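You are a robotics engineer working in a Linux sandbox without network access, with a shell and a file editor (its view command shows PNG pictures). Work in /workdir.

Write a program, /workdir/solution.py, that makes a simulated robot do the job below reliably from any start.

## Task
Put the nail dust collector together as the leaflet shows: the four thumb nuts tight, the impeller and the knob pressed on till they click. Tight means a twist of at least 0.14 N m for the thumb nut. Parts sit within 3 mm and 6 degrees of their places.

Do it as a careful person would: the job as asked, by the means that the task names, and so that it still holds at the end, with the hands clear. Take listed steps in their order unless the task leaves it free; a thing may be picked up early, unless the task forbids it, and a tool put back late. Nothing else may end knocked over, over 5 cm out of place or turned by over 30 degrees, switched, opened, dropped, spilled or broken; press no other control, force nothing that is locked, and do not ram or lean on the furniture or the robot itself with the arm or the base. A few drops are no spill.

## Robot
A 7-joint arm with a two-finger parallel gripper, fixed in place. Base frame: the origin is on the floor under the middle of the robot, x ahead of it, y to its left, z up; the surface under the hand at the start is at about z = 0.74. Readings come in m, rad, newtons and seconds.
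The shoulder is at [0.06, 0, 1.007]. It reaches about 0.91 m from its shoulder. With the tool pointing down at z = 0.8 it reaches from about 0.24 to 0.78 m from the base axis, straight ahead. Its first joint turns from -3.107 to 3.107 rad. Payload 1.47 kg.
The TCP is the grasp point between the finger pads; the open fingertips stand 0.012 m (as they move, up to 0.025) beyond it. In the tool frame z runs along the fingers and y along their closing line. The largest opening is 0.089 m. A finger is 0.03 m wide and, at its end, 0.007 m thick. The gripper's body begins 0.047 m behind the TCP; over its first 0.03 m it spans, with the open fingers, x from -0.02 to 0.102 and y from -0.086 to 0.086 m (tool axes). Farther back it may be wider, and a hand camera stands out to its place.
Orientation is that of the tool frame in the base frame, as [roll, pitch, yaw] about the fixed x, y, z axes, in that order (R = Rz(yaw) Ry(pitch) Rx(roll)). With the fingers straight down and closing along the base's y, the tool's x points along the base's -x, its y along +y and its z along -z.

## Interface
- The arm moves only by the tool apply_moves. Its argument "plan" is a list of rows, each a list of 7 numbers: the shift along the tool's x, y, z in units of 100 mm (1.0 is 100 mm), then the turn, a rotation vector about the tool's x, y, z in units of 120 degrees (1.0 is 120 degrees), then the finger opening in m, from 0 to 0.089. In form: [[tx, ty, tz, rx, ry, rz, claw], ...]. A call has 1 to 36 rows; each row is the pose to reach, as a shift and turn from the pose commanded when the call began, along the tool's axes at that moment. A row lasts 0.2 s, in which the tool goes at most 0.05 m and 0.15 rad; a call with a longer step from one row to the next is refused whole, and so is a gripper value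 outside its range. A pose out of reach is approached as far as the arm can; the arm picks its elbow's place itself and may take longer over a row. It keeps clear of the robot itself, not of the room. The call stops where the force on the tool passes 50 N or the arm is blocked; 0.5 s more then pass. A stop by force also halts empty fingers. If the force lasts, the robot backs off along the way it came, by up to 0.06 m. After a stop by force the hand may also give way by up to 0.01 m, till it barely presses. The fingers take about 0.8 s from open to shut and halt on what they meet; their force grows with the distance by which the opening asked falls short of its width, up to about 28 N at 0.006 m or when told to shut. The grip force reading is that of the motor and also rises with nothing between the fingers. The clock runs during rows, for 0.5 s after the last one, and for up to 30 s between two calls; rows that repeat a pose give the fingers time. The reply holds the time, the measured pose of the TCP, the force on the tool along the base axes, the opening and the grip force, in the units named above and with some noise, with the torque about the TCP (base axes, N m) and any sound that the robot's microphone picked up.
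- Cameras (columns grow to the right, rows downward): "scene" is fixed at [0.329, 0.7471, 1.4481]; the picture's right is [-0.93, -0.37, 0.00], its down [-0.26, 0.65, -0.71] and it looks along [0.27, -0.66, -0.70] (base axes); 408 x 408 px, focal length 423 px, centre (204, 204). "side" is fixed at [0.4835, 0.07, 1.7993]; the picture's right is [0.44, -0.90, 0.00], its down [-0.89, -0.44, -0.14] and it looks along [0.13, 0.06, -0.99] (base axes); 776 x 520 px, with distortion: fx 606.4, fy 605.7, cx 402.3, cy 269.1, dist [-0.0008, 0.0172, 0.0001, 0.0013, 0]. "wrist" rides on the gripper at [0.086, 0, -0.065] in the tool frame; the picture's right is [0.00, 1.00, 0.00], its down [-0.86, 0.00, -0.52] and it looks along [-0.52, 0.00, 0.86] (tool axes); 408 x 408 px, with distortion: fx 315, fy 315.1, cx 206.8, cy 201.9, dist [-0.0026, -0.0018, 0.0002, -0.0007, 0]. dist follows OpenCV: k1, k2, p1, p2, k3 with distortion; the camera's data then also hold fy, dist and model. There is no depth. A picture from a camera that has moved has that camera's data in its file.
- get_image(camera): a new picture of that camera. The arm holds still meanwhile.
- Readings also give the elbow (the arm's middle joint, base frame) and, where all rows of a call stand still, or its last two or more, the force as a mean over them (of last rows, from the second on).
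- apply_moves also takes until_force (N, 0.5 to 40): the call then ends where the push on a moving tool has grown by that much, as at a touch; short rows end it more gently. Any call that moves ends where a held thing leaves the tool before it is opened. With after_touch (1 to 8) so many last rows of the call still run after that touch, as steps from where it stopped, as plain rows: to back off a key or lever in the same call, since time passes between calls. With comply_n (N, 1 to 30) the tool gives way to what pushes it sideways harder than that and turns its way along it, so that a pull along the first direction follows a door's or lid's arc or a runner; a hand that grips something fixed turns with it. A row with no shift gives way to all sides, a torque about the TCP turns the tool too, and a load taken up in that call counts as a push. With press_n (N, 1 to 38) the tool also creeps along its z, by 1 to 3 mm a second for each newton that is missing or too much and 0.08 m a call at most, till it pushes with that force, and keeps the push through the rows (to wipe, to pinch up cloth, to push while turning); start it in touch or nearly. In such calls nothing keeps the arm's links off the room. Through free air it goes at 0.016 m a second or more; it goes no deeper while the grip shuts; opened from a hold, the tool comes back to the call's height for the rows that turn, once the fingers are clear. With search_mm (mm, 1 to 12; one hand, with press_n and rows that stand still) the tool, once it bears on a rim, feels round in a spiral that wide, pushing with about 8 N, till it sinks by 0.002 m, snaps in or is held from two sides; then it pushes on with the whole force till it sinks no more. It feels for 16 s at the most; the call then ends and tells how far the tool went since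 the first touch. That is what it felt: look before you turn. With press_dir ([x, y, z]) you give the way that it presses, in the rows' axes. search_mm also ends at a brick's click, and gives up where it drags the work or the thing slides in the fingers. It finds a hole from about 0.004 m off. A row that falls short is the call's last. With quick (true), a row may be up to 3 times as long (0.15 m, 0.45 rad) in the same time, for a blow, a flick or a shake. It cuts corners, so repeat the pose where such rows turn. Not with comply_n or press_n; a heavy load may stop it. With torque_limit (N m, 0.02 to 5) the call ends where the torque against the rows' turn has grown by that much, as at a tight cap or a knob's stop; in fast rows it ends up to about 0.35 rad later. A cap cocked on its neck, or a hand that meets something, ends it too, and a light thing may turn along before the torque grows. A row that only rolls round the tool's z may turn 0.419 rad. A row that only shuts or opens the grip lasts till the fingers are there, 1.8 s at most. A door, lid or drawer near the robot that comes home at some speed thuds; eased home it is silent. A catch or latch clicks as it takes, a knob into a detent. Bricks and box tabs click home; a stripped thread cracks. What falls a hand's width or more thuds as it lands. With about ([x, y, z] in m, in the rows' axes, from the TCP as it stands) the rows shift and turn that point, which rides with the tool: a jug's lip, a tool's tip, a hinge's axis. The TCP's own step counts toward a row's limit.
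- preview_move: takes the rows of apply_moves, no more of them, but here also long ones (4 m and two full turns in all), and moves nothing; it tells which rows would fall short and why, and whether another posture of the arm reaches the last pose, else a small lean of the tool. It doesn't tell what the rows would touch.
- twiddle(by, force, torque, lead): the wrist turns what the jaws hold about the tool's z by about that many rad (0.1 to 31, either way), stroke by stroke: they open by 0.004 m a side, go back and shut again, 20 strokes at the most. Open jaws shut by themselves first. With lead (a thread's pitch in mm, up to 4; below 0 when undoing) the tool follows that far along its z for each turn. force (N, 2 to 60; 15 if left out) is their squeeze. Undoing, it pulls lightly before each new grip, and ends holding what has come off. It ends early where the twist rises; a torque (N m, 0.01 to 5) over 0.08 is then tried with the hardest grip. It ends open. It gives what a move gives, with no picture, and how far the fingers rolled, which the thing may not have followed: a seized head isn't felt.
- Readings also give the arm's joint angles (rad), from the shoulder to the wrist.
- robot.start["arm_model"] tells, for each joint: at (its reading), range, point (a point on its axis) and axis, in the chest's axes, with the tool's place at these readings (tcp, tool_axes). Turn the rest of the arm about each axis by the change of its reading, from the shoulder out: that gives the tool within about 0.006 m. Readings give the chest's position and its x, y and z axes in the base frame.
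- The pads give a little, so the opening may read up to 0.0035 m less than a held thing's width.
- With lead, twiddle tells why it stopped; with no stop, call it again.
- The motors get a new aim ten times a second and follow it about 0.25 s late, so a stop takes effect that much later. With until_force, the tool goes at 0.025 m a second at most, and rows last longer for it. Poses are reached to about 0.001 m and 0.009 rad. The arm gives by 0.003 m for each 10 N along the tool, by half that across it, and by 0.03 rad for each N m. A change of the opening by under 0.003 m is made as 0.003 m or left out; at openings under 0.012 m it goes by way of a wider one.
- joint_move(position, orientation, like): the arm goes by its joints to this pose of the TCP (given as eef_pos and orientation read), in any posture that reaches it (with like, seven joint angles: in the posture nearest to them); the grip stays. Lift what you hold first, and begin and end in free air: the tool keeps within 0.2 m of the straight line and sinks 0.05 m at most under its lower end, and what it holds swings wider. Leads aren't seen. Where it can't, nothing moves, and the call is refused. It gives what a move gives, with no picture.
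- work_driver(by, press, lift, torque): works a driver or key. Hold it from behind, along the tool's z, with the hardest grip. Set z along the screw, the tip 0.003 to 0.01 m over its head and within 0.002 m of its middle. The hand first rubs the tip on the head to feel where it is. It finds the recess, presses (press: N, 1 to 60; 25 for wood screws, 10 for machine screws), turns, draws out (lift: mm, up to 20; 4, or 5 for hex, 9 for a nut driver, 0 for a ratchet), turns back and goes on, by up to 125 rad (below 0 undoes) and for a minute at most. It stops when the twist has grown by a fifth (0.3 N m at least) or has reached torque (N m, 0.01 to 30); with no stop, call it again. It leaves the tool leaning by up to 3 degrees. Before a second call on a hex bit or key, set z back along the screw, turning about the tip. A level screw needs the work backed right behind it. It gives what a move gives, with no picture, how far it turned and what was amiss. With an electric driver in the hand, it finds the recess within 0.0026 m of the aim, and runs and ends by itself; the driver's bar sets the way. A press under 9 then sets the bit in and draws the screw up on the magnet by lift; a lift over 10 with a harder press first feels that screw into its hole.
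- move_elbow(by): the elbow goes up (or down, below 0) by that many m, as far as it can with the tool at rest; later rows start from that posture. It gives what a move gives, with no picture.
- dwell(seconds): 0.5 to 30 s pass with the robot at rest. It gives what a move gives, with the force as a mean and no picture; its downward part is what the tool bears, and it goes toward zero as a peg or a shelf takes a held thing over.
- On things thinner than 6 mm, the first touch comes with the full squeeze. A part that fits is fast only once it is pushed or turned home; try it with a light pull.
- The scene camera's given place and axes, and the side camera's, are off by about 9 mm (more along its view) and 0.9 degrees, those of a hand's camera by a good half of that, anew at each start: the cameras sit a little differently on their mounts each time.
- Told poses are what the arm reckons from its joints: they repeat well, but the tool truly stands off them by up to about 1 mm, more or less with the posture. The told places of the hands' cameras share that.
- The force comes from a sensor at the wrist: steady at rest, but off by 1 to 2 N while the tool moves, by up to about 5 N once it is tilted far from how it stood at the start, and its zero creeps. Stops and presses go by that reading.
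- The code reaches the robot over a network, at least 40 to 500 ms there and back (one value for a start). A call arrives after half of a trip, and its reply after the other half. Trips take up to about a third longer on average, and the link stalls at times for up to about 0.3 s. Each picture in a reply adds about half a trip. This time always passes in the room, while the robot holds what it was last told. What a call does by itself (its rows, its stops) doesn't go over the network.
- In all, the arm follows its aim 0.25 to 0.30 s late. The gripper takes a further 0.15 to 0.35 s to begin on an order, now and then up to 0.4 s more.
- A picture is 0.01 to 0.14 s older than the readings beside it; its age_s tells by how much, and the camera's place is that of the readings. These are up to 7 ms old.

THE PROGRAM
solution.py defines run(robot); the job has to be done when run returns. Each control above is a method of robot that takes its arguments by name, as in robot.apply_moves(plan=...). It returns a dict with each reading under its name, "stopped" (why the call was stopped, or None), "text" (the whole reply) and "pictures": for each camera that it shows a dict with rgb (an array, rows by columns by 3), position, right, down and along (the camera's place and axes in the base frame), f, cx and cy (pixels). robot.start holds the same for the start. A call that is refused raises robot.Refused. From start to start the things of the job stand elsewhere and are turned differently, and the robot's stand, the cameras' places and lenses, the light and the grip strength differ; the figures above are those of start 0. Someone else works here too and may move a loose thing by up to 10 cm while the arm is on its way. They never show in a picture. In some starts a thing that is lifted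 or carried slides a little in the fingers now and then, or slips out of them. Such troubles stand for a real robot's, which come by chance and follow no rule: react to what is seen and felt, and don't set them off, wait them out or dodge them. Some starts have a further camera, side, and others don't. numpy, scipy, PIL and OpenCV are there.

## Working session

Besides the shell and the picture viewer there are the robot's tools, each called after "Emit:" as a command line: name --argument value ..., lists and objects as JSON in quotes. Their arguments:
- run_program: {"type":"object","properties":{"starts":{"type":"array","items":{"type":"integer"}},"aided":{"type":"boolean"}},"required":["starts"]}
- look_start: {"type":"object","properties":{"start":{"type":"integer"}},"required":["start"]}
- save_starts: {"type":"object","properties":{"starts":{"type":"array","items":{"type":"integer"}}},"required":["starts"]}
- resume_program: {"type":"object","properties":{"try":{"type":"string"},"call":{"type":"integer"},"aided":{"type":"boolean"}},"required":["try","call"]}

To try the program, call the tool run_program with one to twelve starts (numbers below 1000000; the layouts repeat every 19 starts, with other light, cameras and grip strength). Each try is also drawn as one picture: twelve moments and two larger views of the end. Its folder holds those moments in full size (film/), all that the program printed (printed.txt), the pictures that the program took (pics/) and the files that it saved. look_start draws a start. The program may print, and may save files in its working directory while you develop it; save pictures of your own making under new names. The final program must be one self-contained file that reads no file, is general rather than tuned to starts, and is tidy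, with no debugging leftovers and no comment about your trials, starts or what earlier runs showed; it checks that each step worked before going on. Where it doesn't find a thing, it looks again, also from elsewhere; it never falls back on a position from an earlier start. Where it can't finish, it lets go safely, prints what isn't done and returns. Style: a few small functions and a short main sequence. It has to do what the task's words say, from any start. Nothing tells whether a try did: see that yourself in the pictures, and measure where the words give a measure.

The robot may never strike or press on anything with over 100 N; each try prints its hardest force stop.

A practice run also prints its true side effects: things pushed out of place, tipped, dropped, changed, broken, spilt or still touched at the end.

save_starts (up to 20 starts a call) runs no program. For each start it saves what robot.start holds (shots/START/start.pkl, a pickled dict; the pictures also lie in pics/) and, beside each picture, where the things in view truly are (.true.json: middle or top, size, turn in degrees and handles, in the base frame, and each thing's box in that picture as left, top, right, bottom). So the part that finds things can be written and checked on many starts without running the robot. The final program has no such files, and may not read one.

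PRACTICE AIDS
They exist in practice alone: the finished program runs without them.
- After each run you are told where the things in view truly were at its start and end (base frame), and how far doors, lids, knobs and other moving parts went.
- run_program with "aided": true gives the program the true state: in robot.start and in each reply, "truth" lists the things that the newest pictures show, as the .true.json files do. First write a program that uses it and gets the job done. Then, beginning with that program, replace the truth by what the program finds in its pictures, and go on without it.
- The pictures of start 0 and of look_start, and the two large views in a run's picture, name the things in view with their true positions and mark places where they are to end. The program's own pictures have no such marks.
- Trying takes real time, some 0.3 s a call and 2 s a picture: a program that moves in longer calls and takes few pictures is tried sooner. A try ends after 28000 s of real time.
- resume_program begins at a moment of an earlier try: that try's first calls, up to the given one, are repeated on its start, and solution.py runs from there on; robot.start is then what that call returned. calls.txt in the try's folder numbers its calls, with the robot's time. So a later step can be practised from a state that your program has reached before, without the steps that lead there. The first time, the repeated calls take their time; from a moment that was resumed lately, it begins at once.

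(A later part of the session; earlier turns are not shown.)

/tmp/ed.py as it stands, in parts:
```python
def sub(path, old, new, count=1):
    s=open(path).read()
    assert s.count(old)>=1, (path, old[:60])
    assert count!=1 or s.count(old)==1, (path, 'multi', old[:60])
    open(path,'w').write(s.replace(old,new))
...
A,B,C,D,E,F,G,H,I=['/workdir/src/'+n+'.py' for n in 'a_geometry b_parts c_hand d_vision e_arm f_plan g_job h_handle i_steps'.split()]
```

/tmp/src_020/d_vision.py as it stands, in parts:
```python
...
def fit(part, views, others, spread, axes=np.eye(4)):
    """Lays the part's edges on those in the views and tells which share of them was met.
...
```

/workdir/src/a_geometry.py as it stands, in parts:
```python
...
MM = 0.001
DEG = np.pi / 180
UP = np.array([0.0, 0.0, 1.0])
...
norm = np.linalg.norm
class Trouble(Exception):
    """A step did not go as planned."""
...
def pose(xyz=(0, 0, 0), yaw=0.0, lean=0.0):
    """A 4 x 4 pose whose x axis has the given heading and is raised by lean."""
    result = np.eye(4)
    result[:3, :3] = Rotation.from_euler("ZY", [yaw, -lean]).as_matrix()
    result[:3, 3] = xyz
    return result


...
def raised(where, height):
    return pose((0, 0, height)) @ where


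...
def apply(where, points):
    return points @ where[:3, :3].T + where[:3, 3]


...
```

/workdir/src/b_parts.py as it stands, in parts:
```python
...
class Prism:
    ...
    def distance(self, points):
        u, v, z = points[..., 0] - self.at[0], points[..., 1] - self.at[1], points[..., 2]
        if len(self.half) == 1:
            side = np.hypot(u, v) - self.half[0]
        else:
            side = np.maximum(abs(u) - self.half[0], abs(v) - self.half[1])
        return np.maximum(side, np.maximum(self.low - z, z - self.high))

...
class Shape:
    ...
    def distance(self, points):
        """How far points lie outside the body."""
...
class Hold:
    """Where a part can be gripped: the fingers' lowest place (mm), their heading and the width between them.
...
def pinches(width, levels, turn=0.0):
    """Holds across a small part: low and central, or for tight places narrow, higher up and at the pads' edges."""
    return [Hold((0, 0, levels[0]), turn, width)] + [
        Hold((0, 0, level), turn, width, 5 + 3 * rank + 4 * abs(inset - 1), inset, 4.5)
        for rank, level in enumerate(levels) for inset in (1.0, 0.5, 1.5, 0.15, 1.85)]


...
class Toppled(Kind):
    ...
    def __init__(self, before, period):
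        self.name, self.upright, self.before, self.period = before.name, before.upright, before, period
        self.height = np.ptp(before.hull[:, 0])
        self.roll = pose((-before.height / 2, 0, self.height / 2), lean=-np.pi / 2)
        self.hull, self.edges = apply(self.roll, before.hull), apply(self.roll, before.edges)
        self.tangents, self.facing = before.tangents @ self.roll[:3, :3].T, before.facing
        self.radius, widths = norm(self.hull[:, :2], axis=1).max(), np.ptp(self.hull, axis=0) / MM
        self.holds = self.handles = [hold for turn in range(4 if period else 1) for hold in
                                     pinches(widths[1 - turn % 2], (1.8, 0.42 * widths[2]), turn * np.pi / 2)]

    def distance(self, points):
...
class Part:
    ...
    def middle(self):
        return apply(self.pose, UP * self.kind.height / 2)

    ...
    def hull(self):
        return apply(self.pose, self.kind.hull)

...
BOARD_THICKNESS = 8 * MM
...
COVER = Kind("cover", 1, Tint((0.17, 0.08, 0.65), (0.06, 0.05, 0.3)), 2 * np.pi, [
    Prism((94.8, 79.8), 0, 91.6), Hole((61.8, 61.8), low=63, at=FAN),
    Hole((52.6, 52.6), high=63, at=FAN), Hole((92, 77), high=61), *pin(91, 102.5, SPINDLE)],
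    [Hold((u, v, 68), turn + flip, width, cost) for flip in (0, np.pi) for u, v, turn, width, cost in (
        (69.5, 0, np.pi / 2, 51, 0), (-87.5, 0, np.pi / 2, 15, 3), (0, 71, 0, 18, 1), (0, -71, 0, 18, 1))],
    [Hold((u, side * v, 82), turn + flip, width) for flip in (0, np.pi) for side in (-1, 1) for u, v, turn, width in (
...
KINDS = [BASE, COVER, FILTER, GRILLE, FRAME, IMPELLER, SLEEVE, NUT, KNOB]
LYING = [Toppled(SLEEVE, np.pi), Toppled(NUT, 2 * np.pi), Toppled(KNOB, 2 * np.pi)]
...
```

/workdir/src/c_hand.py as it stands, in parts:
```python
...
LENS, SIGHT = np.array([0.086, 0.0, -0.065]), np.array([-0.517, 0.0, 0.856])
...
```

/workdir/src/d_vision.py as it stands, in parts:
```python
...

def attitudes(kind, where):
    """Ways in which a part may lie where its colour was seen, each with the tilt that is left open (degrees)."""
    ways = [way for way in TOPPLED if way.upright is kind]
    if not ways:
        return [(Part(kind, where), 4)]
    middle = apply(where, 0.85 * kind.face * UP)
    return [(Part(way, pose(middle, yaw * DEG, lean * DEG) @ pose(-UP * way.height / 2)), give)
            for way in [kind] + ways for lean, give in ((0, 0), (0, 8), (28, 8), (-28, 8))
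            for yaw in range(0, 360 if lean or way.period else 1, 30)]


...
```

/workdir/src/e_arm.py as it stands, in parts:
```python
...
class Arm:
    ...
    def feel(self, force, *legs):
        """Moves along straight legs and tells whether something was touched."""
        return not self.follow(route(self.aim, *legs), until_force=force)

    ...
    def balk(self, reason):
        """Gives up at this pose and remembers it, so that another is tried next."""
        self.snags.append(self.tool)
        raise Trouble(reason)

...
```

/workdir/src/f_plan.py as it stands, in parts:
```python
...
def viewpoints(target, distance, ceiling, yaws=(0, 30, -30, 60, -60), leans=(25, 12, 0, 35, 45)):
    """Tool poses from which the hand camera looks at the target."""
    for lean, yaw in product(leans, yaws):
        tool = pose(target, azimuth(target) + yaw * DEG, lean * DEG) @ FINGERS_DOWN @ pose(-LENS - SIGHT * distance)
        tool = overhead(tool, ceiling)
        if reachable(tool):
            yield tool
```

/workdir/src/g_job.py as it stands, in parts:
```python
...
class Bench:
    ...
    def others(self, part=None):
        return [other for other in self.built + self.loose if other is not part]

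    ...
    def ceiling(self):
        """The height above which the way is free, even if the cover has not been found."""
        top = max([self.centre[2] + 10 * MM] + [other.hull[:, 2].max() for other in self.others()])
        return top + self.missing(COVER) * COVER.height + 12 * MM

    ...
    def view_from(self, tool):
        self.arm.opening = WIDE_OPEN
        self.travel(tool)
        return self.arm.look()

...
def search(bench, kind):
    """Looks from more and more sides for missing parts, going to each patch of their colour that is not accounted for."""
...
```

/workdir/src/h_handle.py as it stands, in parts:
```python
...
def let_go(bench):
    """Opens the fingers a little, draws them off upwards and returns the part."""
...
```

```bash
cd /workdir; cat src/f_plan.py src/g_job.py
```

```text
# ---------------------------------------------------------------- planning

LEANS = np.array([0, 10, 18, 25, 32, 39, 46, 53]) * DEG


def alike(kind, where):
    """All poses in which a part stands just as it does in the given one."""
    return [where @ pose(yaw=yaw) for yaw in np.arange(0, 2 * np.pi - 0.01, kind.period or 15 * DEG)]


def overhead(tool, ceiling, below=0.0):
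    """The tool raised so far that the fingers, and what hangs below the TCP, pass over the ceiling."""
    return raised(tool, max(0.0, ceiling + max(below, 0.03) - tool[2, 3]))


def rate(bench, tool, opening, part=None, below=0.0):
    """How good a tool pose is for gripping or letting go of the part; -inf if it is out of reach or too tight."""
    if not (reachable(tool) and reachable(overhead(tool, bench.ceiling(), below), 4 * MM)):
        return -np.inf
    obstacles, room = bench.others(part) + [bench.slab], []
    for height in (0.8, 5, 25):
        body = Part(hand(opening), raised(tool, height * MM))
        room.append(min(body.clearance(obstacles), body.hull[:, 2].min() - bench.centre[2] + BOARD_THICKNESS))
        if room[-1] < MM:
            return -np.inf
    joints, left = posture(tool)
    snags = sum(norm((snag - tool)[:2, 3]) < 6 * MM and norm(gap(snag, tool)[3:]) < 20 * DEG for snag in bench.arm.snags)
    return (min(*room[1:], 6 * MM) / MM + min(left, 30 * MM) / (8 * MM) + 3 * min(joints[5], 0.7)
            - 0.4 * abs(joints[6]) - 8 * snags)


def plan_grip(bench, part, seats, cost=lambda where: 0.0):
    """The best way to take a part and to put it on one of the seats: (grip, hold, its pose now, its pose then).

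    With no seats it is only to be dragged."""
    best, best_score = None, -np.inf
    for hold, lean in product(part.kind.holds if seats else part.kind.handles, LEANS):
        bonus = -hold.cost - lean / (5 * DEG)
        if bonus + 24 < best_score:
            continue
        grip = grip_pose(hold, lean)

        def merit(where):
            return rate(bench, where @ grip, hold.opening, part, grip[2, 3] if seats else 0.0)

        now = max(alike(part.kind, part.pose), key=merit)
        if bonus + merit(now) + 12 > best_score:
            then = max([where for seat in seats for where in alike(part.kind, seat)] or [now],
                       key=lambda where: merit(where) - cost(where))
            if (score := merit(now) + merit(then) - cost(then) + bonus) > best_score:
                best, best_score = (grip, hold, now, then), score
    return best


def plan_strokes(seat, others):
    """A grip on a nut and the longest falling row of headings through which the hand can turn it."""
    hold, plans = NUT.holds[0], []
    yaws = azimuth(seat[:3, 3]) + np.arange(150, -151, -5) * DEG
    for lean in LEANS:
        grip, run = grip_pose(hold, lean), []
        for yaw in yaws:
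            tool = pose(seat[:3, 3], yaw) @ grip
            free = reachable(tool) and Part(hand(hold.opening), tool).clearance(others) > MM
            run = (run + [yaw])[-31:] if free else []
            plans.append((len(run) - lean / (4 * DEG) - 0.1 * abs(yaw - yaws[45]), grip, run))
    _, grip, run = max(plans, key=lambda plan: plan[0] if len(plan[2]) > 6 else -np.inf)
    if len(run) <= 6:
        raise Trouble("there is no room to turn the thumb nut")
    return grip, run[0], run[-1]


def free_spots(kind, board, others, count):
    """Poses on the board with room round them, near the robot and facing it as well as can be."""
    low, high = board
    spots = [pose(place, yaw) for place in table_map((low + high) / 2, (high - low)[:2] / 2, 25 * MM).reshape(-1, 3)
             for yaw in np.arange(0, kind.period or 0.01, 30 * DEG) - np.pi / 2]
    spots.sort(key=lambda spot: abs(norm((spot[:3, 3] - SHOULDER)[:2]) - 0.55))
    found = []
    for spot in spots:
        part = Part(kind, spot)
        inside = all(part.hull.min(axis=0)[:2] > low[:2]) and all(part.hull.max(axis=0)[:2] < high[:2])
        if inside and sum(abs(wrap(heading(other) - heading(spot))) < 0.01 for other in found) < count:
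            if part.clearance(others) > 18 * MM:
                found.append(spot)
    return found


def viewpoints(target, distance, ceiling, yaws=(0, 30, -30, 60, -60), leans=(25, 12, 0, 35, 45)):
    """Tool poses from which the hand camera looks at the target."""
    for lean, yaw in product(leans, yaws):
        tool = pose(target, azimuth(target) + yaw * DEG, lean * DEG) @ FINGERS_DOWN @ pose(-LENS - SIGHT * distance)
        tool = overhead(tool, ceiling)
        if reachable(tool):
            yield tool


# ---------------------------------------------------------------- the workplace

TABLE, TABLE_HALF = np.array([0.65, 0.15, 0.745]), (0.45, 0.75)
BOARD_HALF = (0.28, 0.5)
OUTLOOKS = (((0, 30, -30), 0.0), ((50, 30, 0), -0.13), ((-50, -30, 0), 0.1))


class Bench:
    """The arm, and what is known of the board and the parts on it."""

    def __init__(self, robot):
        self.arm = Arm(robot)
        self.loose, self.built = [], []
        self.held = self.grip = self.board = self.slab = self.tones = None

    @property
    def centre(self):
        return self.board.mean(axis=0)

    def others(self, part=None):
        return [other for other in self.built + self.loose if other is not part]

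    def member(self, kind):
        return next((part for part in self.built if part.kind is kind), None)

    def missing(self, kind):
        return kind.count - sum(part.kind.upright is kind for part in self.others() + [self.held] if part)

    def ceiling(self):
        """The height above which the way is free, even if the cover has not been found."""
        top = max([self.centre[2] + 10 * MM] + [other.hull[:, 2].max() for other in self.others()])
        return top + self.missing(COVER) * COVER.height + 12 * MM

    def above(self, tool):
        return overhead(tool, self.ceiling(), self.grip[2, 3] if self.held else 0.0)

    def go_home(self):
        start = self.above(self.arm.aim)
        self.arm.follow(line(self.arm.aim, start, 6 * MM) + passage(start, HOME))
        if self.arm.contorted:
            self.arm.unfold()

    def travel(self, goal):
        """Goes up, over everything and carefully down to the goal."""
        if self.arm.contorted and not self.held:
            self.go_home()
        start, end = self.above(self.arm.aim), self.above(goal)
        self.arm.glide(line(self.arm.aim, start, 15 * MM) + passage(start, end))
        if end[2, 3] > goal[2, 3] + MM:
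            self.arm.approach((goal, 5 * MM))

    def view_from(self, tool):
        self.arm.opening = WIDE_OPEN
        self.travel(tool)
        return self.arm.look()

    def view_of(self, target, distance, **choices):
        """A picture of the target, as a list that is empty where the arm can't look at it."""
        return [self.view_from(tool) for tool in list(viewpoints(target, distance, self.ceiling(), **choices))[:1]]

    def overview(self, yaws, shift):
        return [view for side in (-0.26, 0.0, 0.28)
                for view in self.view_of(self.centre + (shift, side, 0), 0.44, yaws=yaws)]


def get_ready(bench):
    """Finds the board, measures how the hand camera sits and finds the parts."""
    arm, bench.loose, bench.built = bench.arm, [], []
    arm.mount = arm.offset = np.eye(4)
    bench.board, _ = find_board([View(picture) for name, picture in arm.robot.start["pictures"].items()
                                 if name != "wrist"], TABLE, TABLE_HALF)
    arm.unfold()
    views = bench.overview(*OUTLOOKS[0])
    bench.board, bench.tones = find_board(views, bench.centre, BOARD_HALF)
    middle = np.r_[np.median(sight_marks(views, bench.tones, bench.centre, BOARD_HALF)[0], axis=0), bench.centre[2]]
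    for yaw in (130, 60, -60, -130):
        views += bench.view_of(middle, 0.29, yaws=[yaw, 0.8 * yaw], leans=(10, 0, 20, 30))
    marks, sightings = sight_marks(views, bench.tones, bench.centre, BOARD_HALF)
    arm.mount, arm.offset, level = calibrate(views, marks, sightings, bench.centre[2])
    arm.tool = arm.aim = arm.tool @ arm.offset
    bench.board, _ = find_board(views, np.r_[bench.centre[:2], level], BOARD_HALF)
    outline = Prism(tuple(np.ptp(bench.board, axis=0)[:2] / (2 * MM) + 4), -BOARD_THICKNESS / MM, 0)
    bench.slab = Part(Shape([outline]), pose(bench.centre))
    if not find_assembly(bench, views):
        take_stock(bench)
    for kind in KINDS[1:]:
        bench.loose += recognise(kind, views, bench.others(), bench.tones, bench.centre, BOARD_HALF)[:kind.count]
    for kind in KINDS[1:]:
        search(bench, kind)


def take_stock(bench):
    """Checks where the assembly is, and forgets the loose parts that are no longer where they were."""
    for outlook in OUTLOOKS:
        views = bench.overview(*outlook)
        if find_assembly(bench, views):
            bench.loose = [part for part in bench.loose if fit(part, views, bench.built, (1, 1, 0.3, 0, 0, 0.5)) > 0.65]
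            return
    raise Trouble("the base was not found")


def search(bench, kind):
    """Looks from more and more sides for missing parts, going to each patch of their colour that is not accounted for."""
    for outlook in OUTLOOKS:
        views = unexplained(kind, bench.overview(*outlook), bench.others()) if bench.missing(kind) else []
        patches = [patch for view in views for patch in
                   likely_poses(kind, [view], bench.tones, bench.centre + (0.04, 0, 0), (0.25, 0.62), kind.count + 1)]
        for _, where in distinct(kind, patches, bench.missing(kind) + 2):
            inspect(bench, kind, where)


def inspect(bench, kind, guess):
    """Looks for a missing part near a guessed pose, from two sides."""
    views, across = [], pose(yaw=azimuth(guess[:3, 3]))[:3, 1]
    for side in (-1, 1) if bench.missing(kind) else ():
        views += bench.view_of(guess[:3, 3] + 0.04 * side * across, 0.2 + kind.radius,
                               yaws=np.multiply((50, 25, 0), side), leans=(12, 25, 0, 35, 45))
    if len(views) == 2 and (part := recognise_fallen(kind, views, bench.others(), bench.board, bench.tones, guess)):
        bench.loose.append(part)


def find_assembly(bench, views):
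    """Finds the base, or the cover once that is on it."""
    anchor = bench.member(COVER) or bench.member(BASE)
    if anchor and track(bench, anchor, views, (2, 6, 15)) > 0.6:
        return True
    kind, level = (anchor.kind, anchor.pose[2, 3]) if anchor else (BASE, bench.centre[2])
    for part in recognise(kind, views, [], bench.tones, np.r_[bench.centre[:2], level], BOARD_HALF)[:1]:
        if anchor:
            shift_assembly(bench, anchor, part.pose)
        else:
            bench.built = [Part(BASE, levelled(part.pose, level))]
        return True
    return False


def shift_assembly(bench, member, where):
    """Moves the assembly over the board so that one of its parts is at the given pose."""
    motion = levelled(where, member.pose[2, 3]) @ inverse(member.pose)
    for part in bench.built:
        part.pose = motion @ part.pose


def track(bench, member, views, doubts=(1, 5)):
    """Measures a part of the assembly and moves the rest along with it; tells how well it was seen."""
    hiding, best, where = bench.others(member) + ([bench.held] if bench.held else []), 0.0, member.pose
    for doubt in doubts:
        seen = Part(member.kind, member.pose)
        if (share := fit(seen, views, hiding, (doubt, doubt, 0.4, 0, 0, 0.4 * doubt))) > best + 0.08:
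            best, where = share, seen.pose
    if best > 0.4:
        shift_assembly(bench, member, where)
    return best
```

```bash
cd /workdir; cat src/h_handle.py src/i_steps.py
```

```text
# ---------------------------------------------------------------- handling a part

FINGER_ROOM = 9 * MM


def pick_up(bench, part, grip, hold):
    """Looks at the part from above, grips it and checks that it is between the fingers."""
    arm, turns = bench.arm, 1 if part.kind.period else 0
    view = bench.view_from(bench.above(part.pose @ grip))
    bench.loose.remove(part)
    if fit(part, [view], bench.others(), (2, 2, 0.3, 0.5 * turns, 0.5 * turns, turns)) < 0.5:
        raise Trouble(f"the {part.kind.name} is not where it was")
    goal, depth = part.pose @ grip, part.kind.height - hold.place[2] * MM
    arm.grip(hold.opening)
    arm.approach((raised(goal, depth + 8 * MM), 5 * MM), (goal, 3 * MM))
    placed = grip @ nudge(gap(goal, arm.tool) * (1, 0, 1, 0, 1, 0))
    arm.grip(0)
    if abs(arm.width - hold.width * MM) > 3.5 * MM:
        arm.balk(f"the {part.kind.name} was not gripped")
    bench.held, bench.grip = part, placed


def check_grip(bench, view):
    """Measures how the held part sits in the fingers; a slide is believed only if the picture clearly shows it."""
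    arm, kind = bench.arm, bench.held.kind
    turns, found, best = 1 if kind.period else 0, None, 0.5
    for slide, play in ((0.4, 0.4), (5, 0.4 + turns), (5, 0.4 + 4 * turns)):
        part = Part(kind, arm.tool @ inverse(bench.grip))
        spread = (play, 0.3 + turns * play / 4, slide, *np.multiply((0.8, 1.6, 1.6), turns * play))
        if (share := fit(part, [view], bench.others(), spread, pose(yaw=heading(arm.tool)))) > best:
            found, best = part, share + 0.15 - 0.08 * turns
    if not found:
        raise Trouble(f"the {kind.name} has shifted in the fingers")
    bench.held.pose, bench.grip = found.pose, inverse(found.pose) @ arm.tool


def let_go(bench):
    """Opens the fingers a little, draws them off upwards and returns the part."""
    arm, part = bench.arm, bench.held
    part.pose, bench.held = arm.tool @ inverse(bench.grip), None
    arm.grip(arm.width + FINGER_ROOM)
    arm.rise(35 * MM)
    return part


def set_down(bench, spot):
    """Puts the held part on the board."""
    goal = spot @ bench.grip
    bench.travel(raised(goal, 25 * MM))
    bench.arm.feel(4, (raised(goal, -12 * MM), 1.5 * MM))
    kind = let_go(bench).kind
    if kind in TOPPLED:
        inspect(bench, kind.upright, spot)
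    else:
        bench.loose.append(Part(kind, spot))


def best_spot(bench, kind, grip, opening):
    """The free spot on the board at which the hand can best let go of a part."""
    spots = [where for spot in free_spots(kind, bench.board, bench.others(), 12) for where in alike(kind, spot)]
    if not spots:
        raise Trouble(f"there is no room to put the {kind.name} down")
    return max(spots, key=lambda spot: rate(bench, spot @ grip, opening, below=grip[2, 3]))


def empty_hand(bench):
    """Puts a held part on a free spot, and takes the hand up and away from whatever it is at."""
    arm, part = bench.arm, bench.held
    arm.follow([arm.aim] * 3)
    if part and arm.width > 2 * MM:
        set_down(bench, best_spot(bench, part.kind, bench.grip, arm.width + FINGER_ROOM))
    bench.held = None
    if arm.opening == 0 and arm.width > 2 * MM:
        arm.grip(arm.width + FINGER_ROOM)
    bench.go_home()


def fetch(bench, kind, seat):
    """Takes a part so that it can go on its seat, by way of a free spot if need be; returns its pose there."""
    for _ in range(7):
        candidates = sorted((part for part in bench.loose if part.kind.upright is kind),
                            key=lambda part: (part.kind is kind, norm(part.middle - seat[:3, 3])))
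        if not candidates:
            raise Trouble(f"no {kind.name} was found")
        if candidates[0].kind is not kind:
            tip_back(bench, candidates[0])
            continue
        for part in candidates:
            if plan := plan_grip(bench, part, [seat]):
                grip, hold, part.pose, goal = plan
                pick_up(bench, part, grip, hold)
                return goal
        rearrange(bench, part, heading(seat))
    raise Trouble(f"the {kind.name} could not be taken in a fitting grip")


def tip_back(bench, part):
    """Takes a toppled part and leans it back at a free spot, so far that it settles a quarter turn nearer upright."""
    first, last, inset = (0, 55, 0.4) if part.kind in LYING else (-15, 63, 1.0)
    hold = Hold((0, 0, 1.5), 0, part.kind.holds[0].width, inset=inset)
    grip, opening = grip_pose(hold, first * DEG), hold.opening
    part.pose = max(alike(part.kind, part.pose), key=lambda where: rate(bench, where @ grip, opening, part))
    if rate(bench, part.pose @ grip, opening, part) < 0:
        return rearrange(bench, part, 0.0)
    pick_up(bench, part, grip, hold)
    tipped = pose(UP * 8 * MM, lean=(last - first - 90) * DEG) @ inverse(part.kind.roll)
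    set_down(bench, best_spot(bench, part.kind.before, tipped @ grip, opening) @ tipped)


def rearrange(bench, part, yaw):
    """Moves a part to a free spot nearer the robot, turned as far as may be to the given heading."""
    def cost(where):
        return 12 * abs(wrap(heading(where) - yaw, part.kind.period or 0.01))

    spots = free_spots(part.kind, bench.board, bench.others(part), 3)
    plan = plan_grip(bench, part, spots, cost) if spots else None
    if part.kind is COVER and (not plan or tilt(plan[0]) > 42 * DEG):
        return drag(bench, part)
    if not plan:
        raise Trouble(f"the {part.kind.name} is out of reach")
    grip, hold, part.pose, spot = plan
    pick_up(bench, part, grip, hold)
    set_down(bench, spot)


def drag(bench, part):
    """Slides a part that is too far off to be lifted some way towards the robot."""
    others, plan = bench.others(part), plan_grip(bench, part, [])
    if not plan:
        raise Trouble(f"the {part.kind.name} is out of reach")
    grip, hold, part.pose, _ = plan
    shifts = [pose(-length * pose(yaw=azimuth(part.middle) + turn * DEG)[:3, 0])
              for length in (0.09, 0.05) for turn in (0, -20, 20, -40, 40)]
    shift = max(shifts, key=lambda shift: min(Part(part.kind, shift @ part.pose).clearance(others), 8 * MM))
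    pick_up(bench, part, grip, hold)
    bench.arm.feel(8, (shift @ bench.arm.aim, 5 * MM))
    bench.loose.append(let_go(bench))


# ---------------------------------------------------------------- the steps of the leaflet

THREAD = 6
TWIST = 0.2
PROBES = [(0, 0, 0)] + [(ring * 0.8 * MM * np.cos(angle), ring * 0.8 * MM * np.sin(angle), 0) for ring in (1, 2, 3)
                        for angle in np.linspace(0, 2 * np.pi, 6 * ring, endpoint=False)]


def insert(bench, step, goal):
    """Brings the held part down on its seat, feeling for the way in."""
    arm, carrier, entry = bench.arm, bench.member(step.carrier), step.entry * MM
    goal = inverse(carrier.pose) @ goal

    def seated():
        return carrier.pose @ goal @ bench.grip

    def take_aim(need=0.0):
        view = arm.look()
        check_grip(bench, view)
        if track(bench, carrier, [view]) < need:
            raise Trouble(f"the {carrier.kind.name} is not where it was")
        return arm.tool[2, 3] - seated()[2, 3]

    bench.travel(bench.above(seated()))
    height = take_aim()
    for count in (1, 7, 19, 37):
        arm.approach((raised(seated(), max(height, entry + 10 * MM)), 3 * MM), (raised(seated(), entry + 10 * MM), 5 * MM))
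        take_aim(0.3)
        if any(lower(bench, pose(offset) @ seated(), entry) for offset in PROBES[:count]):
            return
        if (height := take_aim()) < 2.5 * MM:
            return
        arm.rise(10 * MM + max(entry - height, 0))
    raise Trouble(f"the {step.kind.name} does not go on")


def lower(bench, seated, entry):
    """Lowers the held part, slowly where it may be caught; tells whether it came to rest on its seat.

    A part that is met too early hangs lower in the fingers than was thought."""
    arm = bench.arm

    def height():
        return arm.tool[2, 3] - seated[2, 3]

    arm.feel(3, (raised(arm.aim, max(entry + 1.5 * MM - height(), 0)), 2 * MM), (raised(seated, entry + 1.5 * MM), 3 * MM),
             (raised(seated, entry - 4.5 * MM), 0.75 * MM), (raised(seated, min(2 * MM, entry - 4.5 * MM)), 3 * MM),
             (raised(seated, -4 * MM), 0.75 * MM))
    for force in (5, 8):
        if 1.5 * MM < height() < entry - 2.5 * MM:
            arm.feel(force, (raised(seated, -4 * MM), 1.5 * MM))
    if arm.width < 2 * MM:
        raise Trouble(f"the {bench.held.kind.name} has slipped out")
    if height() > entry + MM:
        bench.grip = raised(bench.grip, height() - entry)
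    return height() < 2.5 * MM


def check_seat(bench, step, part, sunk=0):
    """Makes sure by a picture that the part sits where it belongs."""
    turns, view = 1 if part.kind.period else 0, bench.arm.look()
    seated = inverse(step.place(bench)) @ part.pose
    track(bench, bench.member(step.carrier), [view])
    place, part.pose = raised(step.place(bench), -sunk * MM), step.place(bench) @ seated
    share = fit(part, [view], bench.others(), (0.7, 0.7, 1.5, turns, turns, turns))
    off = gap(place, part.pose)
    if share < 0.5 or max(norm(off[:2]), abs(off[2])) > 2.5 * MM or tilt(part.pose) > 2 * DEG:
        raise Trouble(f"the {part.kind.name} does not sit right")
    part.pose = levelled(part.pose @ pose(UP * part.kind.face), place[2, 3])


def already_on(bench, step):
    """The step's part if it has got on to its seat in an earlier attempt, else None."""
    for part in bench.loose:
        off = gap(step.place(bench), part.pose)
        if part.kind is step.kind and norm(off[:2]) < 3 * MM and -(THREAD + 3) * MM < off[2] < 2.5 * MM:
            if tilt(part.pose) < 2 * DEG and abs(wrap(off[5], part.kind.period or 0.01)) < 3 * DEG:
                bench.loose.remove(part)
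                return Part(part.kind, levelled(part.pose, step.place(bench)[2, 3]))
    return None


def carry_out(bench, step):
    """Fetches the step's part, puts it on its seat and fastens it."""
    inspect(bench, step.kind, step.place(bench))
    search(bench, step.kind)
    if not (part := already_on(bench, step)):
        goal = fetch(bench, step.kind, step.place(bench))
        bench.arm.sounds = ""
        insert(bench, step, goal)
        part = let_go(bench)
        check_seat(bench, step, part)
    if step.fasten:
        step.fasten(bench, step, part)
    bench.built.append(part)


def tighten(bench, step, nut):
    """Screws the nut down, stroke by stroke, till it has twice stood a firm twist."""
    arm, seat = bench.arm, raised(step.place(bench), -THREAD * MM)
    grip, first, last = plan_strokes(seat, bench.others())
    room = NUT.holds[0].opening

    def at(yaw):
        return pose(seat[:3, 3] + UP * (yaw - last) * 0.2 * MM, yaw) @ grip

    def sweep(start, end):
        return [at(yaw) for yaw in np.linspace(start, end, int(abs(end - start) / 0.135) + 2)[1:]]

    arm.opening = room
    bench.travel(at(first))
    firm = 0
    for _ in range(int(60 / (first - last)) + 3):
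        arm.opening = 0.0
        firm = 0 if arm.follow([arm.aim] + sweep(first, last), torque_limit=TWIST) else firm + 1
        if firm == 2 or arm.width < 18 * MM:
            break
        arm.opening = room
        arm.glide([arm.aim] + sweep(first - abs(wrap(heading(arm.aim) - first)), first))
    arm.grip(room)
    arm.rise(35 * MM)
    if firm < 2:
        raise Trouble("the thumb nut does not get tight")
    nut.pose = seat
    check_seat(bench, step, nut, THREAD)


def press_home(bench, step, part):
    """Pushes on the part's top with shut fingers, harder and harder till it clicks."""
    arm, top = bench.arm, apply(step.place(bench), UP * part.kind.height)
    tools = [pose(top, azimuth(top) + yaw * DEG, lean) @ FINGERS_DOWN @ pose((PAD * (lean > 0), 0, -fingertip(0)))
             for lean in LEANS for yaw in (0, 30, -30)]
    tool = max(tools, key=lambda tool: rate(bench, tool, 0) - tilt(tool) / (5 * DEG))
    if "snap" not in arm.sounds:
        arm.grip(0)
        bench.travel(raised(tool, 8 * MM))
        if not arm.feel(3, (raised(tool, -4 * MM), MM)):
            raise Trouble(f"the {part.kind.name} was not met")
        for force in (12, 25, 38):
            if "snap" not in arm.sounds:
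                arm.bear_down(force)
        for _ in range(10):
            if "snap" in arm.sounds or not arm.follow([raised(arm.aim, -0.7 * MM)]):
                break
        arm.follow(line(arm.aim, raised(arm.aim, 45 * MM), 4 * MM))
    if "snap" not in arm.sounds:
        raise Trouble(f"the {part.kind.name} does not click")


@dataclass
class Step:
    """A part, the part that carries it, its seat on that and how far above it the two first meet (mm)."""
    kind: Kind
    carrier: Kind
    seat: tuple
    entry: float
    fasten: object = None

    def place(self, bench):
        return bench.member(self.carrier).pose @ pose(np.multiply(self.seat, MM))


STEPS = [*(Step(SLEEVE, BASE, (*at, 20), 48) for at in STUDS),
         Step(FRAME, BASE, (*FAN, 32), 36),
         *(Step(NUT, BASE, (*at, 57 + THREAD), 5, tighten) for at in STUDS),
         Step(IMPELLER, FRAME, (0, 0, 9.5), 9.5, press_home),
         Step(COVER, BASE, (0, 0, 12), 8),
         Step(FILTER, COVER, (*FAN, 64), 28),
         Step(GRILLE, COVER, (*FAN, 84), 8),
         Step(KNOB, COVER, (*SPINDLE, 94), 9, press_home)]


# ---------------------------------------------------------------- the job

ATTEMPTS = 12


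def persist(bench, action, *details):
    """Does something, and again from a fresh look at the board as long as it goes wrong; tells whether it worked."""
    for attempt in range(ATTEMPTS):
        try:
            if attempt and bench.built:
                empty_hand(bench)
                take_stock(bench)
            action(bench, *details)
            return True
        except (Trouble, bench.arm.robot.Refused) as trouble:
            print(f"Setback: {trouble}.")
    return False


def run(robot):
    bench, left = Bench(robot), list(STEPS)
    if persist(bench, get_ready):
        while left and persist(bench, carry_out, left[0]):
            left.pop(0)
    if bench.built:
        persist(bench, empty_hand)
    print("Not done: " + ", ".join(step.kind.name for step in left) if left else "The dust collector is put together.")
```

```bash
cd /workdir; cat dev/hooks.py; cat dev/m8.py dev/m9.py; cat dev/t_mc.py; cat dev/data.py; cat dev/build.sh dev/lg.sh; ls runs
```

```text
# ================================================================ DEV HOOKS
import pickle, time, traceback, os
_print = print
def print(*a, **k):
    _print(*a, **k)
    if 'file' not in k and 'end' not in k: _print('>>', *a, file=SPY.f)
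class Spy:
    def __init__(s, r): s.r = r; s.start = r.start; s.Refused = r.Refused; s.n = 0; s.log = []; s.last = r.start; s.truth = None; s.verbose = False; s.drop = None; s.f = open('calls.log', 'w')
    def __getattr__(s, name):
        def call(**kw):
            if time.time() - T0 > CAP[0]: raise RuntimeError('time cap')
            if name == 'apply_moves' and s.drop is not None and len(kw['plan']) > 8 and kw['plan'][0][6] == 0 and 'until_force' not in kw:
                rows = [list(r) for r in kw['plan']]; k = max(3, int(len(rows) * s.drop)); s.drop = None
                rows = (rows + [rows[-1]] * 4)[:k + 4]; rows = [r[:6] + [0.0 if i < k - 1 else min(.089, s.last['gripper_width'] + .02)] for i, r in enumerate(rows)]
                s.r.apply_moves(plan=rows); o = dict(s.r.apply_moves(plan=[[0] * 7])); o['stopped'] = 'DEV DROP'; s.n += 2
            else: o = getattr(s.r, name)(**kw); s.n += 1
            if name == 'get_image':
                p = dict(o['pictures'][kw['camera']]); p['p'] = np.array(s.last['eef_pos']); p['R'] = Rotation.from_euler('xyz', s.last['orientation']).as_matrix()
                p['o'] = {'gripper_width': s.last['gripper_width']}; p['truth'] = s.truth = o.get('truth'); p['name'] = f"c{s.n}"; s.log.append(p)
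                print(s.n, 'PIC', len(s.log) - 1, file=s.f)
            elif name != 'preview_move':
                s.last = o
                extra = [l[:150] for l in o['text'].split('\n') if l.split(':')[0] not in ('t','eef_pos','orientation','wrist_force','torque','gripper_width','grip_force','joint angles','elbow','chest position','chest axes',"joints allow a turn about the tool's z of",'truth')]
                k = {a: (np.round(b, 3).tolist() if a != 'plan' else len(b)) for a, b in kw.items()}
                extra = [e for e in extra if not e.startswith('stops so far')]
                line = f"{s.n} {name[:5]} {k} t={o['t']} p={o['eef_pos']} o={o['orientation']} F={o['wrist_force']} T={o['torque']} w={o['gripper_width']} q={o['joint angles']} " + ' / '.join(extra)
                print(line, file=s.f); s.f.flush()
                if s.verbose: print(line)
            return o
        return call
KD = dict(base=BASE,sleeve=SLEEVE,frame=FRAME,nut=NUT,impeller=IMPELLER,cover=COVER,filter=FILTER,grille=GRILLE,knob=KNOB)
def kname(k): return k.name + ('_L' if k in LYING else '_I' if k in TOPPLED else '')
def err(spy, part):
    T = [t for t in spy.truth or [] if any(n in t['name'] and k.name == part.kind.name for n, k in KD.items())]
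    if not T: return ''
    t = min(T, key=lambda t: norm(t['centre'] - part.middle))
    return f"truth{t['centre']} y{t['yaw']} t{t['tilt']}"
_fit = fit
TRACE = [False]; CAP = [1e9]
def fit(part, views, others, spread, axes=np.eye(4)):
    p0 = part.pose; m0 = part.middle; s = _fit(part, views, others, spread, axes)
    if TRACE[0] and len(views) == 1:
        d = Rotation.from_matrix(part.pose[:3, :3] @ p0[:3, :3].T).as_rotvec() @ axes[:3, :3]
        print(f"   fit#{len(SPY.log)-1} {part.kind.name[:5]} {s:.2f} d={np.round((part.middle - m0) @ axes[:3,:3] * 1000, 1).tolist()} r={np.round(d / DEG, 1).tolist()} at={np.round(part.middle, 4).tolist()}", err(SPY, part), file=SPY.f)
        SPY.log[-1].setdefault('fits', []).append((kname(part.kind), part.pose))
    return s
def dump(bench, tag):
    pk = lambda L: [(kname(p.kind), p.pose) for p in L]
    pickle.dump(dict(loose=pk(bench.loose), built=pk(bench.built), board=bench.board, tones=bench.tones, mount=bench.arm.mount, offset=bench.arm.offset, opening=bench.arm.opening,
                     held=pk([bench.held]) if bench.held else None, grip=bench.grip), open(f'state_{tag}.pkl', 'wb'))
    print(f'== {tag} call {SPY.n} t={SPY.last["t"]} real={time.time() - T0:.0f}', file=SPY.f); print(f'{tag}@{SPY.n}', end=' ')
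def restore(bench, d):
    N = {kname(k): k for k in KINDS + TOPPLED}; up = lambda L: [Part(N[n], np.array(T)) for n, T in L]
    bench.loose, bench.built, bench.board, bench.tones, bench.arm.mount, bench.arm.opening = up(d['loose']), up(d['built']), d['board'], d['tones'], d['mount'], d['opening']
    bench.slab = Part(Shape([Prism(tuple(np.ptp(bench.board, axis=0)[:2] / (2 * MM) + 4), -BOARD_THICKNESS / MM, 0)]), pose(bench.centre))
    a = bench.arm; a.offset = d.get('offset', np.eye(4)); a.tool = a.aim = a.tool @ a.offset
    bench.held = None if d['held'] is None else up(d['held'])[0]; bench.grip = d['grip']
def begin(robot):
    global SPY, T0
    T0 = time.time(); SPY = Spy(robot)
    if 'eef_pos' not in robot.start: SPY.start = SPY.last = robot.dwell(seconds=.5)
    return Bench(SPY)
def run(robot):
    bench = begin(robot)
    try: dev_main(bench)
    except Exception: print(traceback.format_exc(limit=-2))
    finally: pickle.dump(SPY.log, open('log.pkl', 'wb')); print('end call', SPY.n, 'real', round(time.time() - T0)); SPY.f.flush()
_rf = recognise_fallen
def recognise_fallen(kind, views, others, board, tones, guess):
    t = time.time(); part = _rf(kind, views, others, board, tones, guess); place = guess[:3, 3]
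    SPY.log[-1]['inspect'] = dict(kind=kind.name, others=[(kname(p.kind), p.pose) for p in others], place=place, guess=guess)
    print(f"   inspect#{len(SPY.log)-1} {kind.name} at {np.round(place, 3).tolist()} ->", part and f"{kname(part.kind)} {np.round(part.middle, 4).tolist()} y{heading(part.pose)/DEG:.0f} t{tilt(part.pose)/DEG:.0f} {err(SPY, part)}", f"{time.time()-t:.0f}s", file=SPY.f)
    return part
def start_number(robot_start):
    x = robot_start['pictures']['scene']['position']
    return min(CAMS, key=lambda k: norm(np.subtract(CAMS[k], x)))
def job(bench, indices, drops={}, fasten=True):
    TRACE[0] = True
    for i in indices:
        step = STEPS[i]; SPY.drop = drops.get(i)
        if not fasten and step.kind is NUT: step = Step(NUT, BASE, step.seat, 5)
        if not persist(bench, carry_out, step): print('FAILED', i); break
        dump(bench, i)
    persist(bench, empty_hand)
CAMS = {0: [0.329, 0.7471, 1.4481], 1: [0.2181, 0.9525, 1.5139], 2: [0.1914, 1.0943, 1.7837], 3: [0.4076, 0.8862, 1.5431], 4: [-0.0121, 1.0458, 1.6195], 5: [0.3657, 0.8901, 1.5228], 6: [0.2043, -0.2298, 1.6051], 7: [0.0253, 1.0095, 1.537], 8: [0.1985, -0.2571, 1.61], 9: [0.1983, 0.8672, 1.4169], 10: [0.2258, -0.2643, 1.6253], 11: [0.0432, 0.7953, 1.5334], 12: [0.2521, 0.5616, 1.6273], 13: [0.3698, 0.8471, 1.3403], 14: [0.0473, 1.1346, 1.6129], 15: [0.2097, 0.6755, 1.5146], 16: [0.2399, 0.9246, 1.7764], 17: [0.384, 0.2319, 1.7834], 18: [0.0529, 0.9498, 1.3986]}
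def toss(bench, kind, lean):
    search(bench, kind)
    fetch(bench, kind, pose(bench.centre))
    print('fetched', kind.name, file=SPY.f)
    spot = min(free_spots(kind, bench.board, bench.others(), 200), key=lambda s: norm(s[:3, 3] - bench.centre - (0.01, 0.1, 0)))
    bench.travel(pose(spot[:3, 3] + 0.09 * UP, azimuth(spot[:3, 3]) + 70 * DEG, lean * DEG) @ FINGERS_DOWN)
    bench.held = None; bench.arm.grip(0.05)
def dev_main(bench):
    global ATTEMPTS
    n = start_number(SPY.start); ATTEMPTS = 4
    persist(bench, get_ready); dump(bench, 'r')
    if n not in (1, 4, 7):
        CAP[0] = 8000; job(bench, range(14))
    else:
        CAP[0] = 3600; rng = np.random.default_rng(n); TRACE[0] = True
        for i in range(15):
            persist(bench, toss, [NUT, KNOB, SLEEVE][i % 3], rng.uniform(25, 50)); dump(bench, f't{i}')
def toss(bench, kind, lean):
    search(bench, kind)
    spot = min(free_spots(kind, bench.board, bench.others(), 200), key=lambda s: norm(s[:3, 3] - bench.centre - (0.0, 0.12, 0)))
    fetch(bench, kind, spot)
    print('fetched', kind.name, file=SPY.f)
    bench.travel(pose(spot[:3, 3] + 0.07 * UP, azimuth(spot[:3, 3]) + 70 * DEG, lean * DEG) @ FINGERS_DOWN)
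    bench.held = None; bench.arm.grip(0.05)
def probe(bench, opening, points):
    arm = bench.arm; base = bench.member(BASE); top = apply(base.pose, np.r_[STUDS[3], 68] * MM); tip = fingertip(opening)
    at = lambda x, y, depth: pose(top, heading(base.pose) + np.pi / 2 + PYAW) @ FINGERS_DOWN @ pose((-x * MM, y * MM, depth * MM - tip))
    bench.travel(at(0, 0, -25)); arm.grip(opening); last = (0, 0)
    for x, y in points:
        arm.glide(route(arm.aim, (at(*last, -6), 6 * MM), (at(x, y, -6), 6 * MM))); last = (x, y)
        hit = arm.feel(2, (at(x, y, 45), 2 * MM))
        loc = apply(inverse(arm.tool), top) / MM
        print('probe', opening, (x, y), hit, np.round([loc[0], loc[1], tip / MM - loc[2]], 1).tolist(), arm.width, file=SPY.f)
    arm.glide(route(arm.aim, (at(*last, -25), 6 * MM)))
PYAW = -np.pi / 2
def dev_main(bench):
    global ATTEMPTS
    n = start_number(SPY.start); ATTEMPTS = 3
    persist(bench, get_ready); dump(bench, 'r'); CAP[0] = 1700
    if n == 12:
        for opening in (0.025,):
            h = opening / 2 / MM
            probe(bench, opening, [(0, h + 2.5 + d) for d in (3, 6, 7, 8, 9, 10, 11, 12, 14, 16, 18, 20, 23, 26, 30, 35, 40)] + [(s * (2.5 + x), h + y) for s in (1, -1) for y in (3, 12, 25) for x in (14, 16, 18, 20)] + [(x, 0) for x in (0, 20, -20)])
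            track(bench, bench.member(BASE), bench.view_of(bench.member(BASE).middle, .25))
    else:
        rng = np.random.default_rng(n); TRACE[0] = True
        for i in range(15):
            persist(bench, toss, [NUT, KNOB, SLEEVE][(i // 2 + n) % 3], rng.uniform(25, 50)); dump(bench, f't{i}')
import sys,time; sys.path.insert(0,'/workdir/dev')
from data import *
from t_plan import world
def feasible(b,part):
    for hold,lean in product(part.kind.holds,LEANS):
        g=grip_pose(hold,lean)
        if any(rate(b,w@g,hold.opening,part,g[2,3])>-99 for w in alike(part.kind,part.pose)): return hold,lean
s,what,n=int(sys.argv[1]),sys.argv[2],int(sys.argv[3]); rng=np.random.default_rng(1); b=world(s); base=b.built[0]; loose=b.loose; res=[]; t=time.time()
while len(res)<n:
    k=rng.integers(4); steps=STEPS[:k] if what=='s' else STEPS[:5+k]
    b.built=[base]+[Part(st.kind,raised(base.pose@pose(np.multiply(st.seat,MM)),-6*MM*(st.kind is NUT))) for st in steps]
    kind=([SLEEVE,LYING[0]] if what=='s' else [NUT,LYING[1]])[int(rng.random()<(.6 if what=='s' else .3))]
    xy=np.array(STUDS[k])+rng.normal(size=2)*30
    part=Part(kind,base.pose@pose((*xy*MM,.0205),rng.uniform(0,6.28)))
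    on=lambda p:all(abs(apply(inverse(base.pose),p.middle)[:2])<(.088,.073))
    free=lambda p:Part(kind,raised(p.pose,MM)).clearance(b.built)>0
    if not(on(part) and free(part)): continue
    if kind in LYING and rng.random()<.6:
        while on(q:=Part(kind,part.pose@pose((0,MM,0)))) and free(q): part=q
        if not on(q): continue
    b.loose=[p for p in loose if p.kind is COVER]+[part]
    r=feasible(b,part); loc=inverse(base.pose)@part.pose; res.append(bool(r))
    if not r: print(k,kname(kind),(loc[:2,3]*1000).round(),round(heading(loc)/DEG),end='; ')
print('\n',s,what,np.mean(res),round(time.time()-t))
import pickle,sys,numpy as np,cv2,glob
exec(''.join(open(f).read() for f in sorted(glob.glob('/workdir/src/*.py'))),globals())
KD=dict(base=BASE,sleeve=SLEEVE,frame=FRAME,nut=NUT,impeller=IMPELLER,cover=COVER,filter=FILTER,grille=GRILLE,knob=KNOB)
def load(s):
    if s==12: return pickle.load(open('/workdir/runs/004_start12/log.pkl','rb'))[:17]+pickle.load(open('/workdir/runs/003_start12/log.pkl','rb'))
    return pickle.load(open(f'/workdir/runs/011_start{s}/log.pkl','rb'))[:-2]
def tpart(t):
    for n,k in KD.items():
        if n in t['name']:
            c=t['centre']; return Part(k,pose((c[0],c[1],t['foot_top_z'][0]),t['yaw']*DEG))
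def tparts(L):
    T={}
    for p in L:
        for t in p.get('truth') or []: T[(t['name'],tuple(t['centre']))]=t
    return [p for p in map(tpart,T.values()) if p]
def toolof(p):
    T=pose(p['p']); T[:3,:3]=p['R']; return T
def mkview(p,mount=np.eye(4)):
    v=View(p,mount,toolof(p),p['o'].get('gripper_width',.089)); v.rgb=p['rgb']; return v
def overlay(v,parts,scale=3,allparts=None,crop=None,gain=1.3):
    im=cv2.resize(np.clip(v.rgb[...,::-1]*gain*(0.6+0.4*v.clear[...,None]),0,255).astype(np.uint8),None,fx=scale,fy=scale,interpolation=cv2.INTER_CUBIC)
    allp=[]
    for q in parts:
        P=apply(q.pose,q.kind.edges); s=v.sees(P,allparts or parts); uv=(v.project(P[s])+.5)*scale-.5; allp.append(uv)
        for u in uv: cv2.circle(im,(int(round(u[0]*16)),int(round(u[1]*16))),14,(0,255,255) if q.kind is not NUT else (255,0,255),-1,cv2.LINE_AA,4)
    if crop:
        uv=np.vstack(allp); c=(uv.min(0)+uv.max(0))/2 if len(uv) else np.array([200,200])*scale
        im=cv2.getRectSubPix(im,(crop,crop),(round(c[0])+.5,round(c[1])+.5))
    return np.ascontiguousarray(im[::-1,::-1])
def grid(ims,cols,out='/workdir/v/a.png'):
    ims=list(ims)
    while len(ims)%cols: ims.append(ims[0]*0)
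    cv2.imwrite(out,np.vstack([np.hstack(ims[i:i+cols]) for i in range(0,len(ims),cols)]))
def kname(k): return k.name + ('_L' if k in LYING else '_I' if k in TOPPLED else '')
NAMES={kname(k):k for k in KINDS+TOPPLED}
class FakeArm: snags=[]
def fakebench(built,loose,board):
    b=Bench.__new__(Bench); b.arm=FakeArm(); b.built=built; b.loose=loose; b.held=b.grip=None; b.board=np.array(board)
    b.slab=Part(Shape([Prism(tuple(np.ptp(b.board, axis=0)[:2] / (2 * MM) + 4), -BOARD_THICKNESS / MM, 0)]), pose(b.centre)); return b
#!/bin/bash
# build.sh            -> final solution.py
# build.sh MAIN [STATE.pkl] -> dev build with hooks (STATE embedded)
cd /workdir
if [ -z "$1" ]; then cat src/*.py > solution.py; else
cat src/*.py dev/hooks.py $1 > solution.py
if [ -n "$2" ]; then python -c "print('STATE = pickle.loads(%r)' % open('$2','rb').read())" >> solution.py; fi
fi
python -m py_compile solution.py && wc -l solution.py
#!/bin/bash
# lg.sh RUN FROM TO : compact call log
awk -v a=$2 -v b=$3 '/^[0-9]/{n=$1} n>=a && n<=b' runs/$1/calls.log | sed -E "s/ q=\[[^]]*\]//; s/apply \{'plan': /A/; s/, 'until_force': / uf/; s/mean force.*\]//; s/stopped in row/STOP/; s/; the commanded.*//; s/stops so far[^/]*//; s/: the force on the tool changed.*//; s/ T=\[[^]]*\]//; s/, /,/g; s/\}//" | cut -c1-${4:-170}
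002_start2
003_start12
004_start12
005_start12
006_start12
007_start12
008_start12
009_start12
010_start12
011_start10
011_start13
011_start17
011_start2
011_start3
011_start6
012_start2
013_start2
014_start2
015_start2
016_start2
017_start0
017_start10
017_start12
017_start14
017_start2
017_start3
017_start5
017_start9
018_start10
018_start12
018_start2
018_start3
018_start5
018_start9
019_start0
019_start1
019_start10
019_start12
019_start14
019_start2
019_start3
019_start4
019_start6
019_start7
019_start9
020_start0
020_start1
020_start10
020_start12
020_start18
020_start2
020_start3
020_start4
020_start5
020_start7
021_start1
021_start11
021_start12
021_start15
021_start4
021_start8
```

```bash
cd /workdir; cat dev/ed.py; cp -r src /tmp/src_021b; cat > /tmp/e1.py <<'EOF'
exec(open('/workdir/dev/ed.py').read())
# A. oblique holds on toppled parts
sub(B,'''        self.radius, widths = norm(self.hull[:, :2], axis=1).max(), np.ptp(self.hull, axis=0) / MM
        self.holds = self.handles = [hold for turn in range(4 if period else 1) for hold in
                                     pinches(widths[1 - turn % 2], (1.8, 0.42 * widths[2]), turn * np.pi / 2)]
''','''        self.radius, levels = norm(self.hull[:, :2], axis=1).max(), (1.8, 0.42 * self.height / MM)
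        self.holds = self.handles = [hold for turn in np.arange(0, (period or 0.02) - 0.01, 22.5 * DEG) for hold in
                                     pinches(np.ptp(self.hull @ pose(yaw=turn)[:3, 1]) / MM, levels, turn)]
''')
sub(B,'''    return [Hold((0, 0, levels[0]), turn, width)] + [
        Hold((0, 0, level), turn, width, 5 + 3 * rank + 4 * abs(inset - 1), inset, 4.5)
''','''    askew = 4 * abs(np.sin(2 * turn))
    return [Hold((0, 0, levels[0]), turn, width, askew)] + [
        Hold((0, 0, level), turn, width, askew + 5 + 3 * rank + 4 * abs(inset - 1), inset, 4.5)
''')
sub(H,'''def pick_up(bench, part, grip, hold):''','''def take_hold(bench, part, grip, hold):''')
sub(H,'''    if abs(arm.width - hold.width * MM) > 3.5 * MM:
        arm.balk(f"the {part.kind.name} was not gripped")
    bench.held, bench.grip = part, placed
''','''    if not (12 if part.kind in LYING else hold.width) - 3.5 < arm.width / MM < hold.width + 3.5:
        arm.balk(f"the {part.kind.name} was not gripped")
    bench.held, bench.grip = part, placed


def pick_up(bench, part, grip, hold):
    take_hold(bench, part, grip, hold)
    if bench.arm.feel(7, (raised(bench.arm.aim, 12 * MM), 4 * MM)):
        let_go(bench)
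        raise Trouble(f"the {part.kind.name} does not come up")
''')
sub(H,'''    pick_up(bench, part, grip, hold)
    bench.arm.feel(8,''','''    take_hold(bench, part, grip, hold)
    bench.arm.feel(8,''')
# B. settle
sub(D,'''def attitudes(kind, where):''','''def settle(part, views, others, board):
    """Moves a fallen part on to the surface that lies within a few mm of its foot, and fits it again there."""
    foot, rises = np.r_[part.middle[:2], part.hull[:, 2].min()], np.arange(5, -5, -0.2) * MM
    plumb = foot + rises[:, None] * UP
    solid = np.any([plumb[:, 2] < board[0, 2] - BOARD_THICKNESS] + [other.distance(plumb) < 0 for other in others], axis=0)
    if solid.any() and not solid[0]:
        part.pose = raised(part.pose, rises[solid.argmax()])
        fit(part, views, others, (1, 1, 0.1, 0, 0, 2 if part.kind.period else 0))


def attitudes(kind, where):''')
sub(G,'''        bench.loose.append(part)


def find_assembly''','''        settle(part, views, bench.others() + [bench.slab], bench.board)
        bench.loose.append(part)


def find_assembly''')
# C. viewpoints not hidden by the cover
sub(G,'''        return [self.view_from(tool) for tool in list(viewpoints(target, distance, self.ceiling(), **choices))[:1]]
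''','''        def hidden(tool):
            ray = np.linspace(target + 10 * MM * UP, apply(tool, LENS), 40)[3:]
            return any(other.kind is COVER and other.distance(ray).min() < 10 * MM for other in self.others())

        tools = sorted(viewpoints(target, distance, self.ceiling(), **choices), key=hidden)
        return [self.view_from(tool) for tool in tools[:1]]
''')
# D. search all kinds
sub(I,'''    search(bench, step.kind)
''','''    for kind in KINDS[1:]:
        search(bench, kind)
''')
sub(G,'''    for kind in KINDS[1:]:
        search(bench, kind)


def take_stock''','''

def take_stock''')
EOF
python /tmp/e1.py; dev/build.sh; (timeout 500 python dev/t_mc.py 5 s 60 &  timeout 500 python dev/t_mc.py 2 s 60; wait) 2>&1 | tail -12
```

```text
def sub(path, old, new, count=1):
    s=open(path).read()
    assert s.count(old)>=1, (path, old[:60])
    assert count!=1 or s.count(old)==1, (path, 'multi', old[:60])
    open(path,'w').write(s.replace(old,new))
def between(path, a, b, new):
    s=open(path).read(); i=s.index(a); j=s.index(b,i) if b else len(s)
    open(path,'w').write(s[:i]+new+s[j:])
A,B,C,D,E,F,G,H,I=['/workdir/src/'+n+'.py' for n in 'a_geometry b_parts c_hand d_vision e_arm f_plan g_job h_handle i_steps'.split()]
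1365 solution.py
3 sleeve_L [-72.  28.] -9; 3 sleeve_L [ 42. -25.] -90; 
 5 s 0.9666666666666667 22
2 sleeve_L [ 4. 34.] 67; 2 sleeve [41. 19.] -67; 3 sleeve_L [-72.  28.] -9; 2 sleeve_L [45. 42.] -169; 3 sleeve_L [ 42. -25.] -90; 
 2 s 0.9166666666666666 23
```

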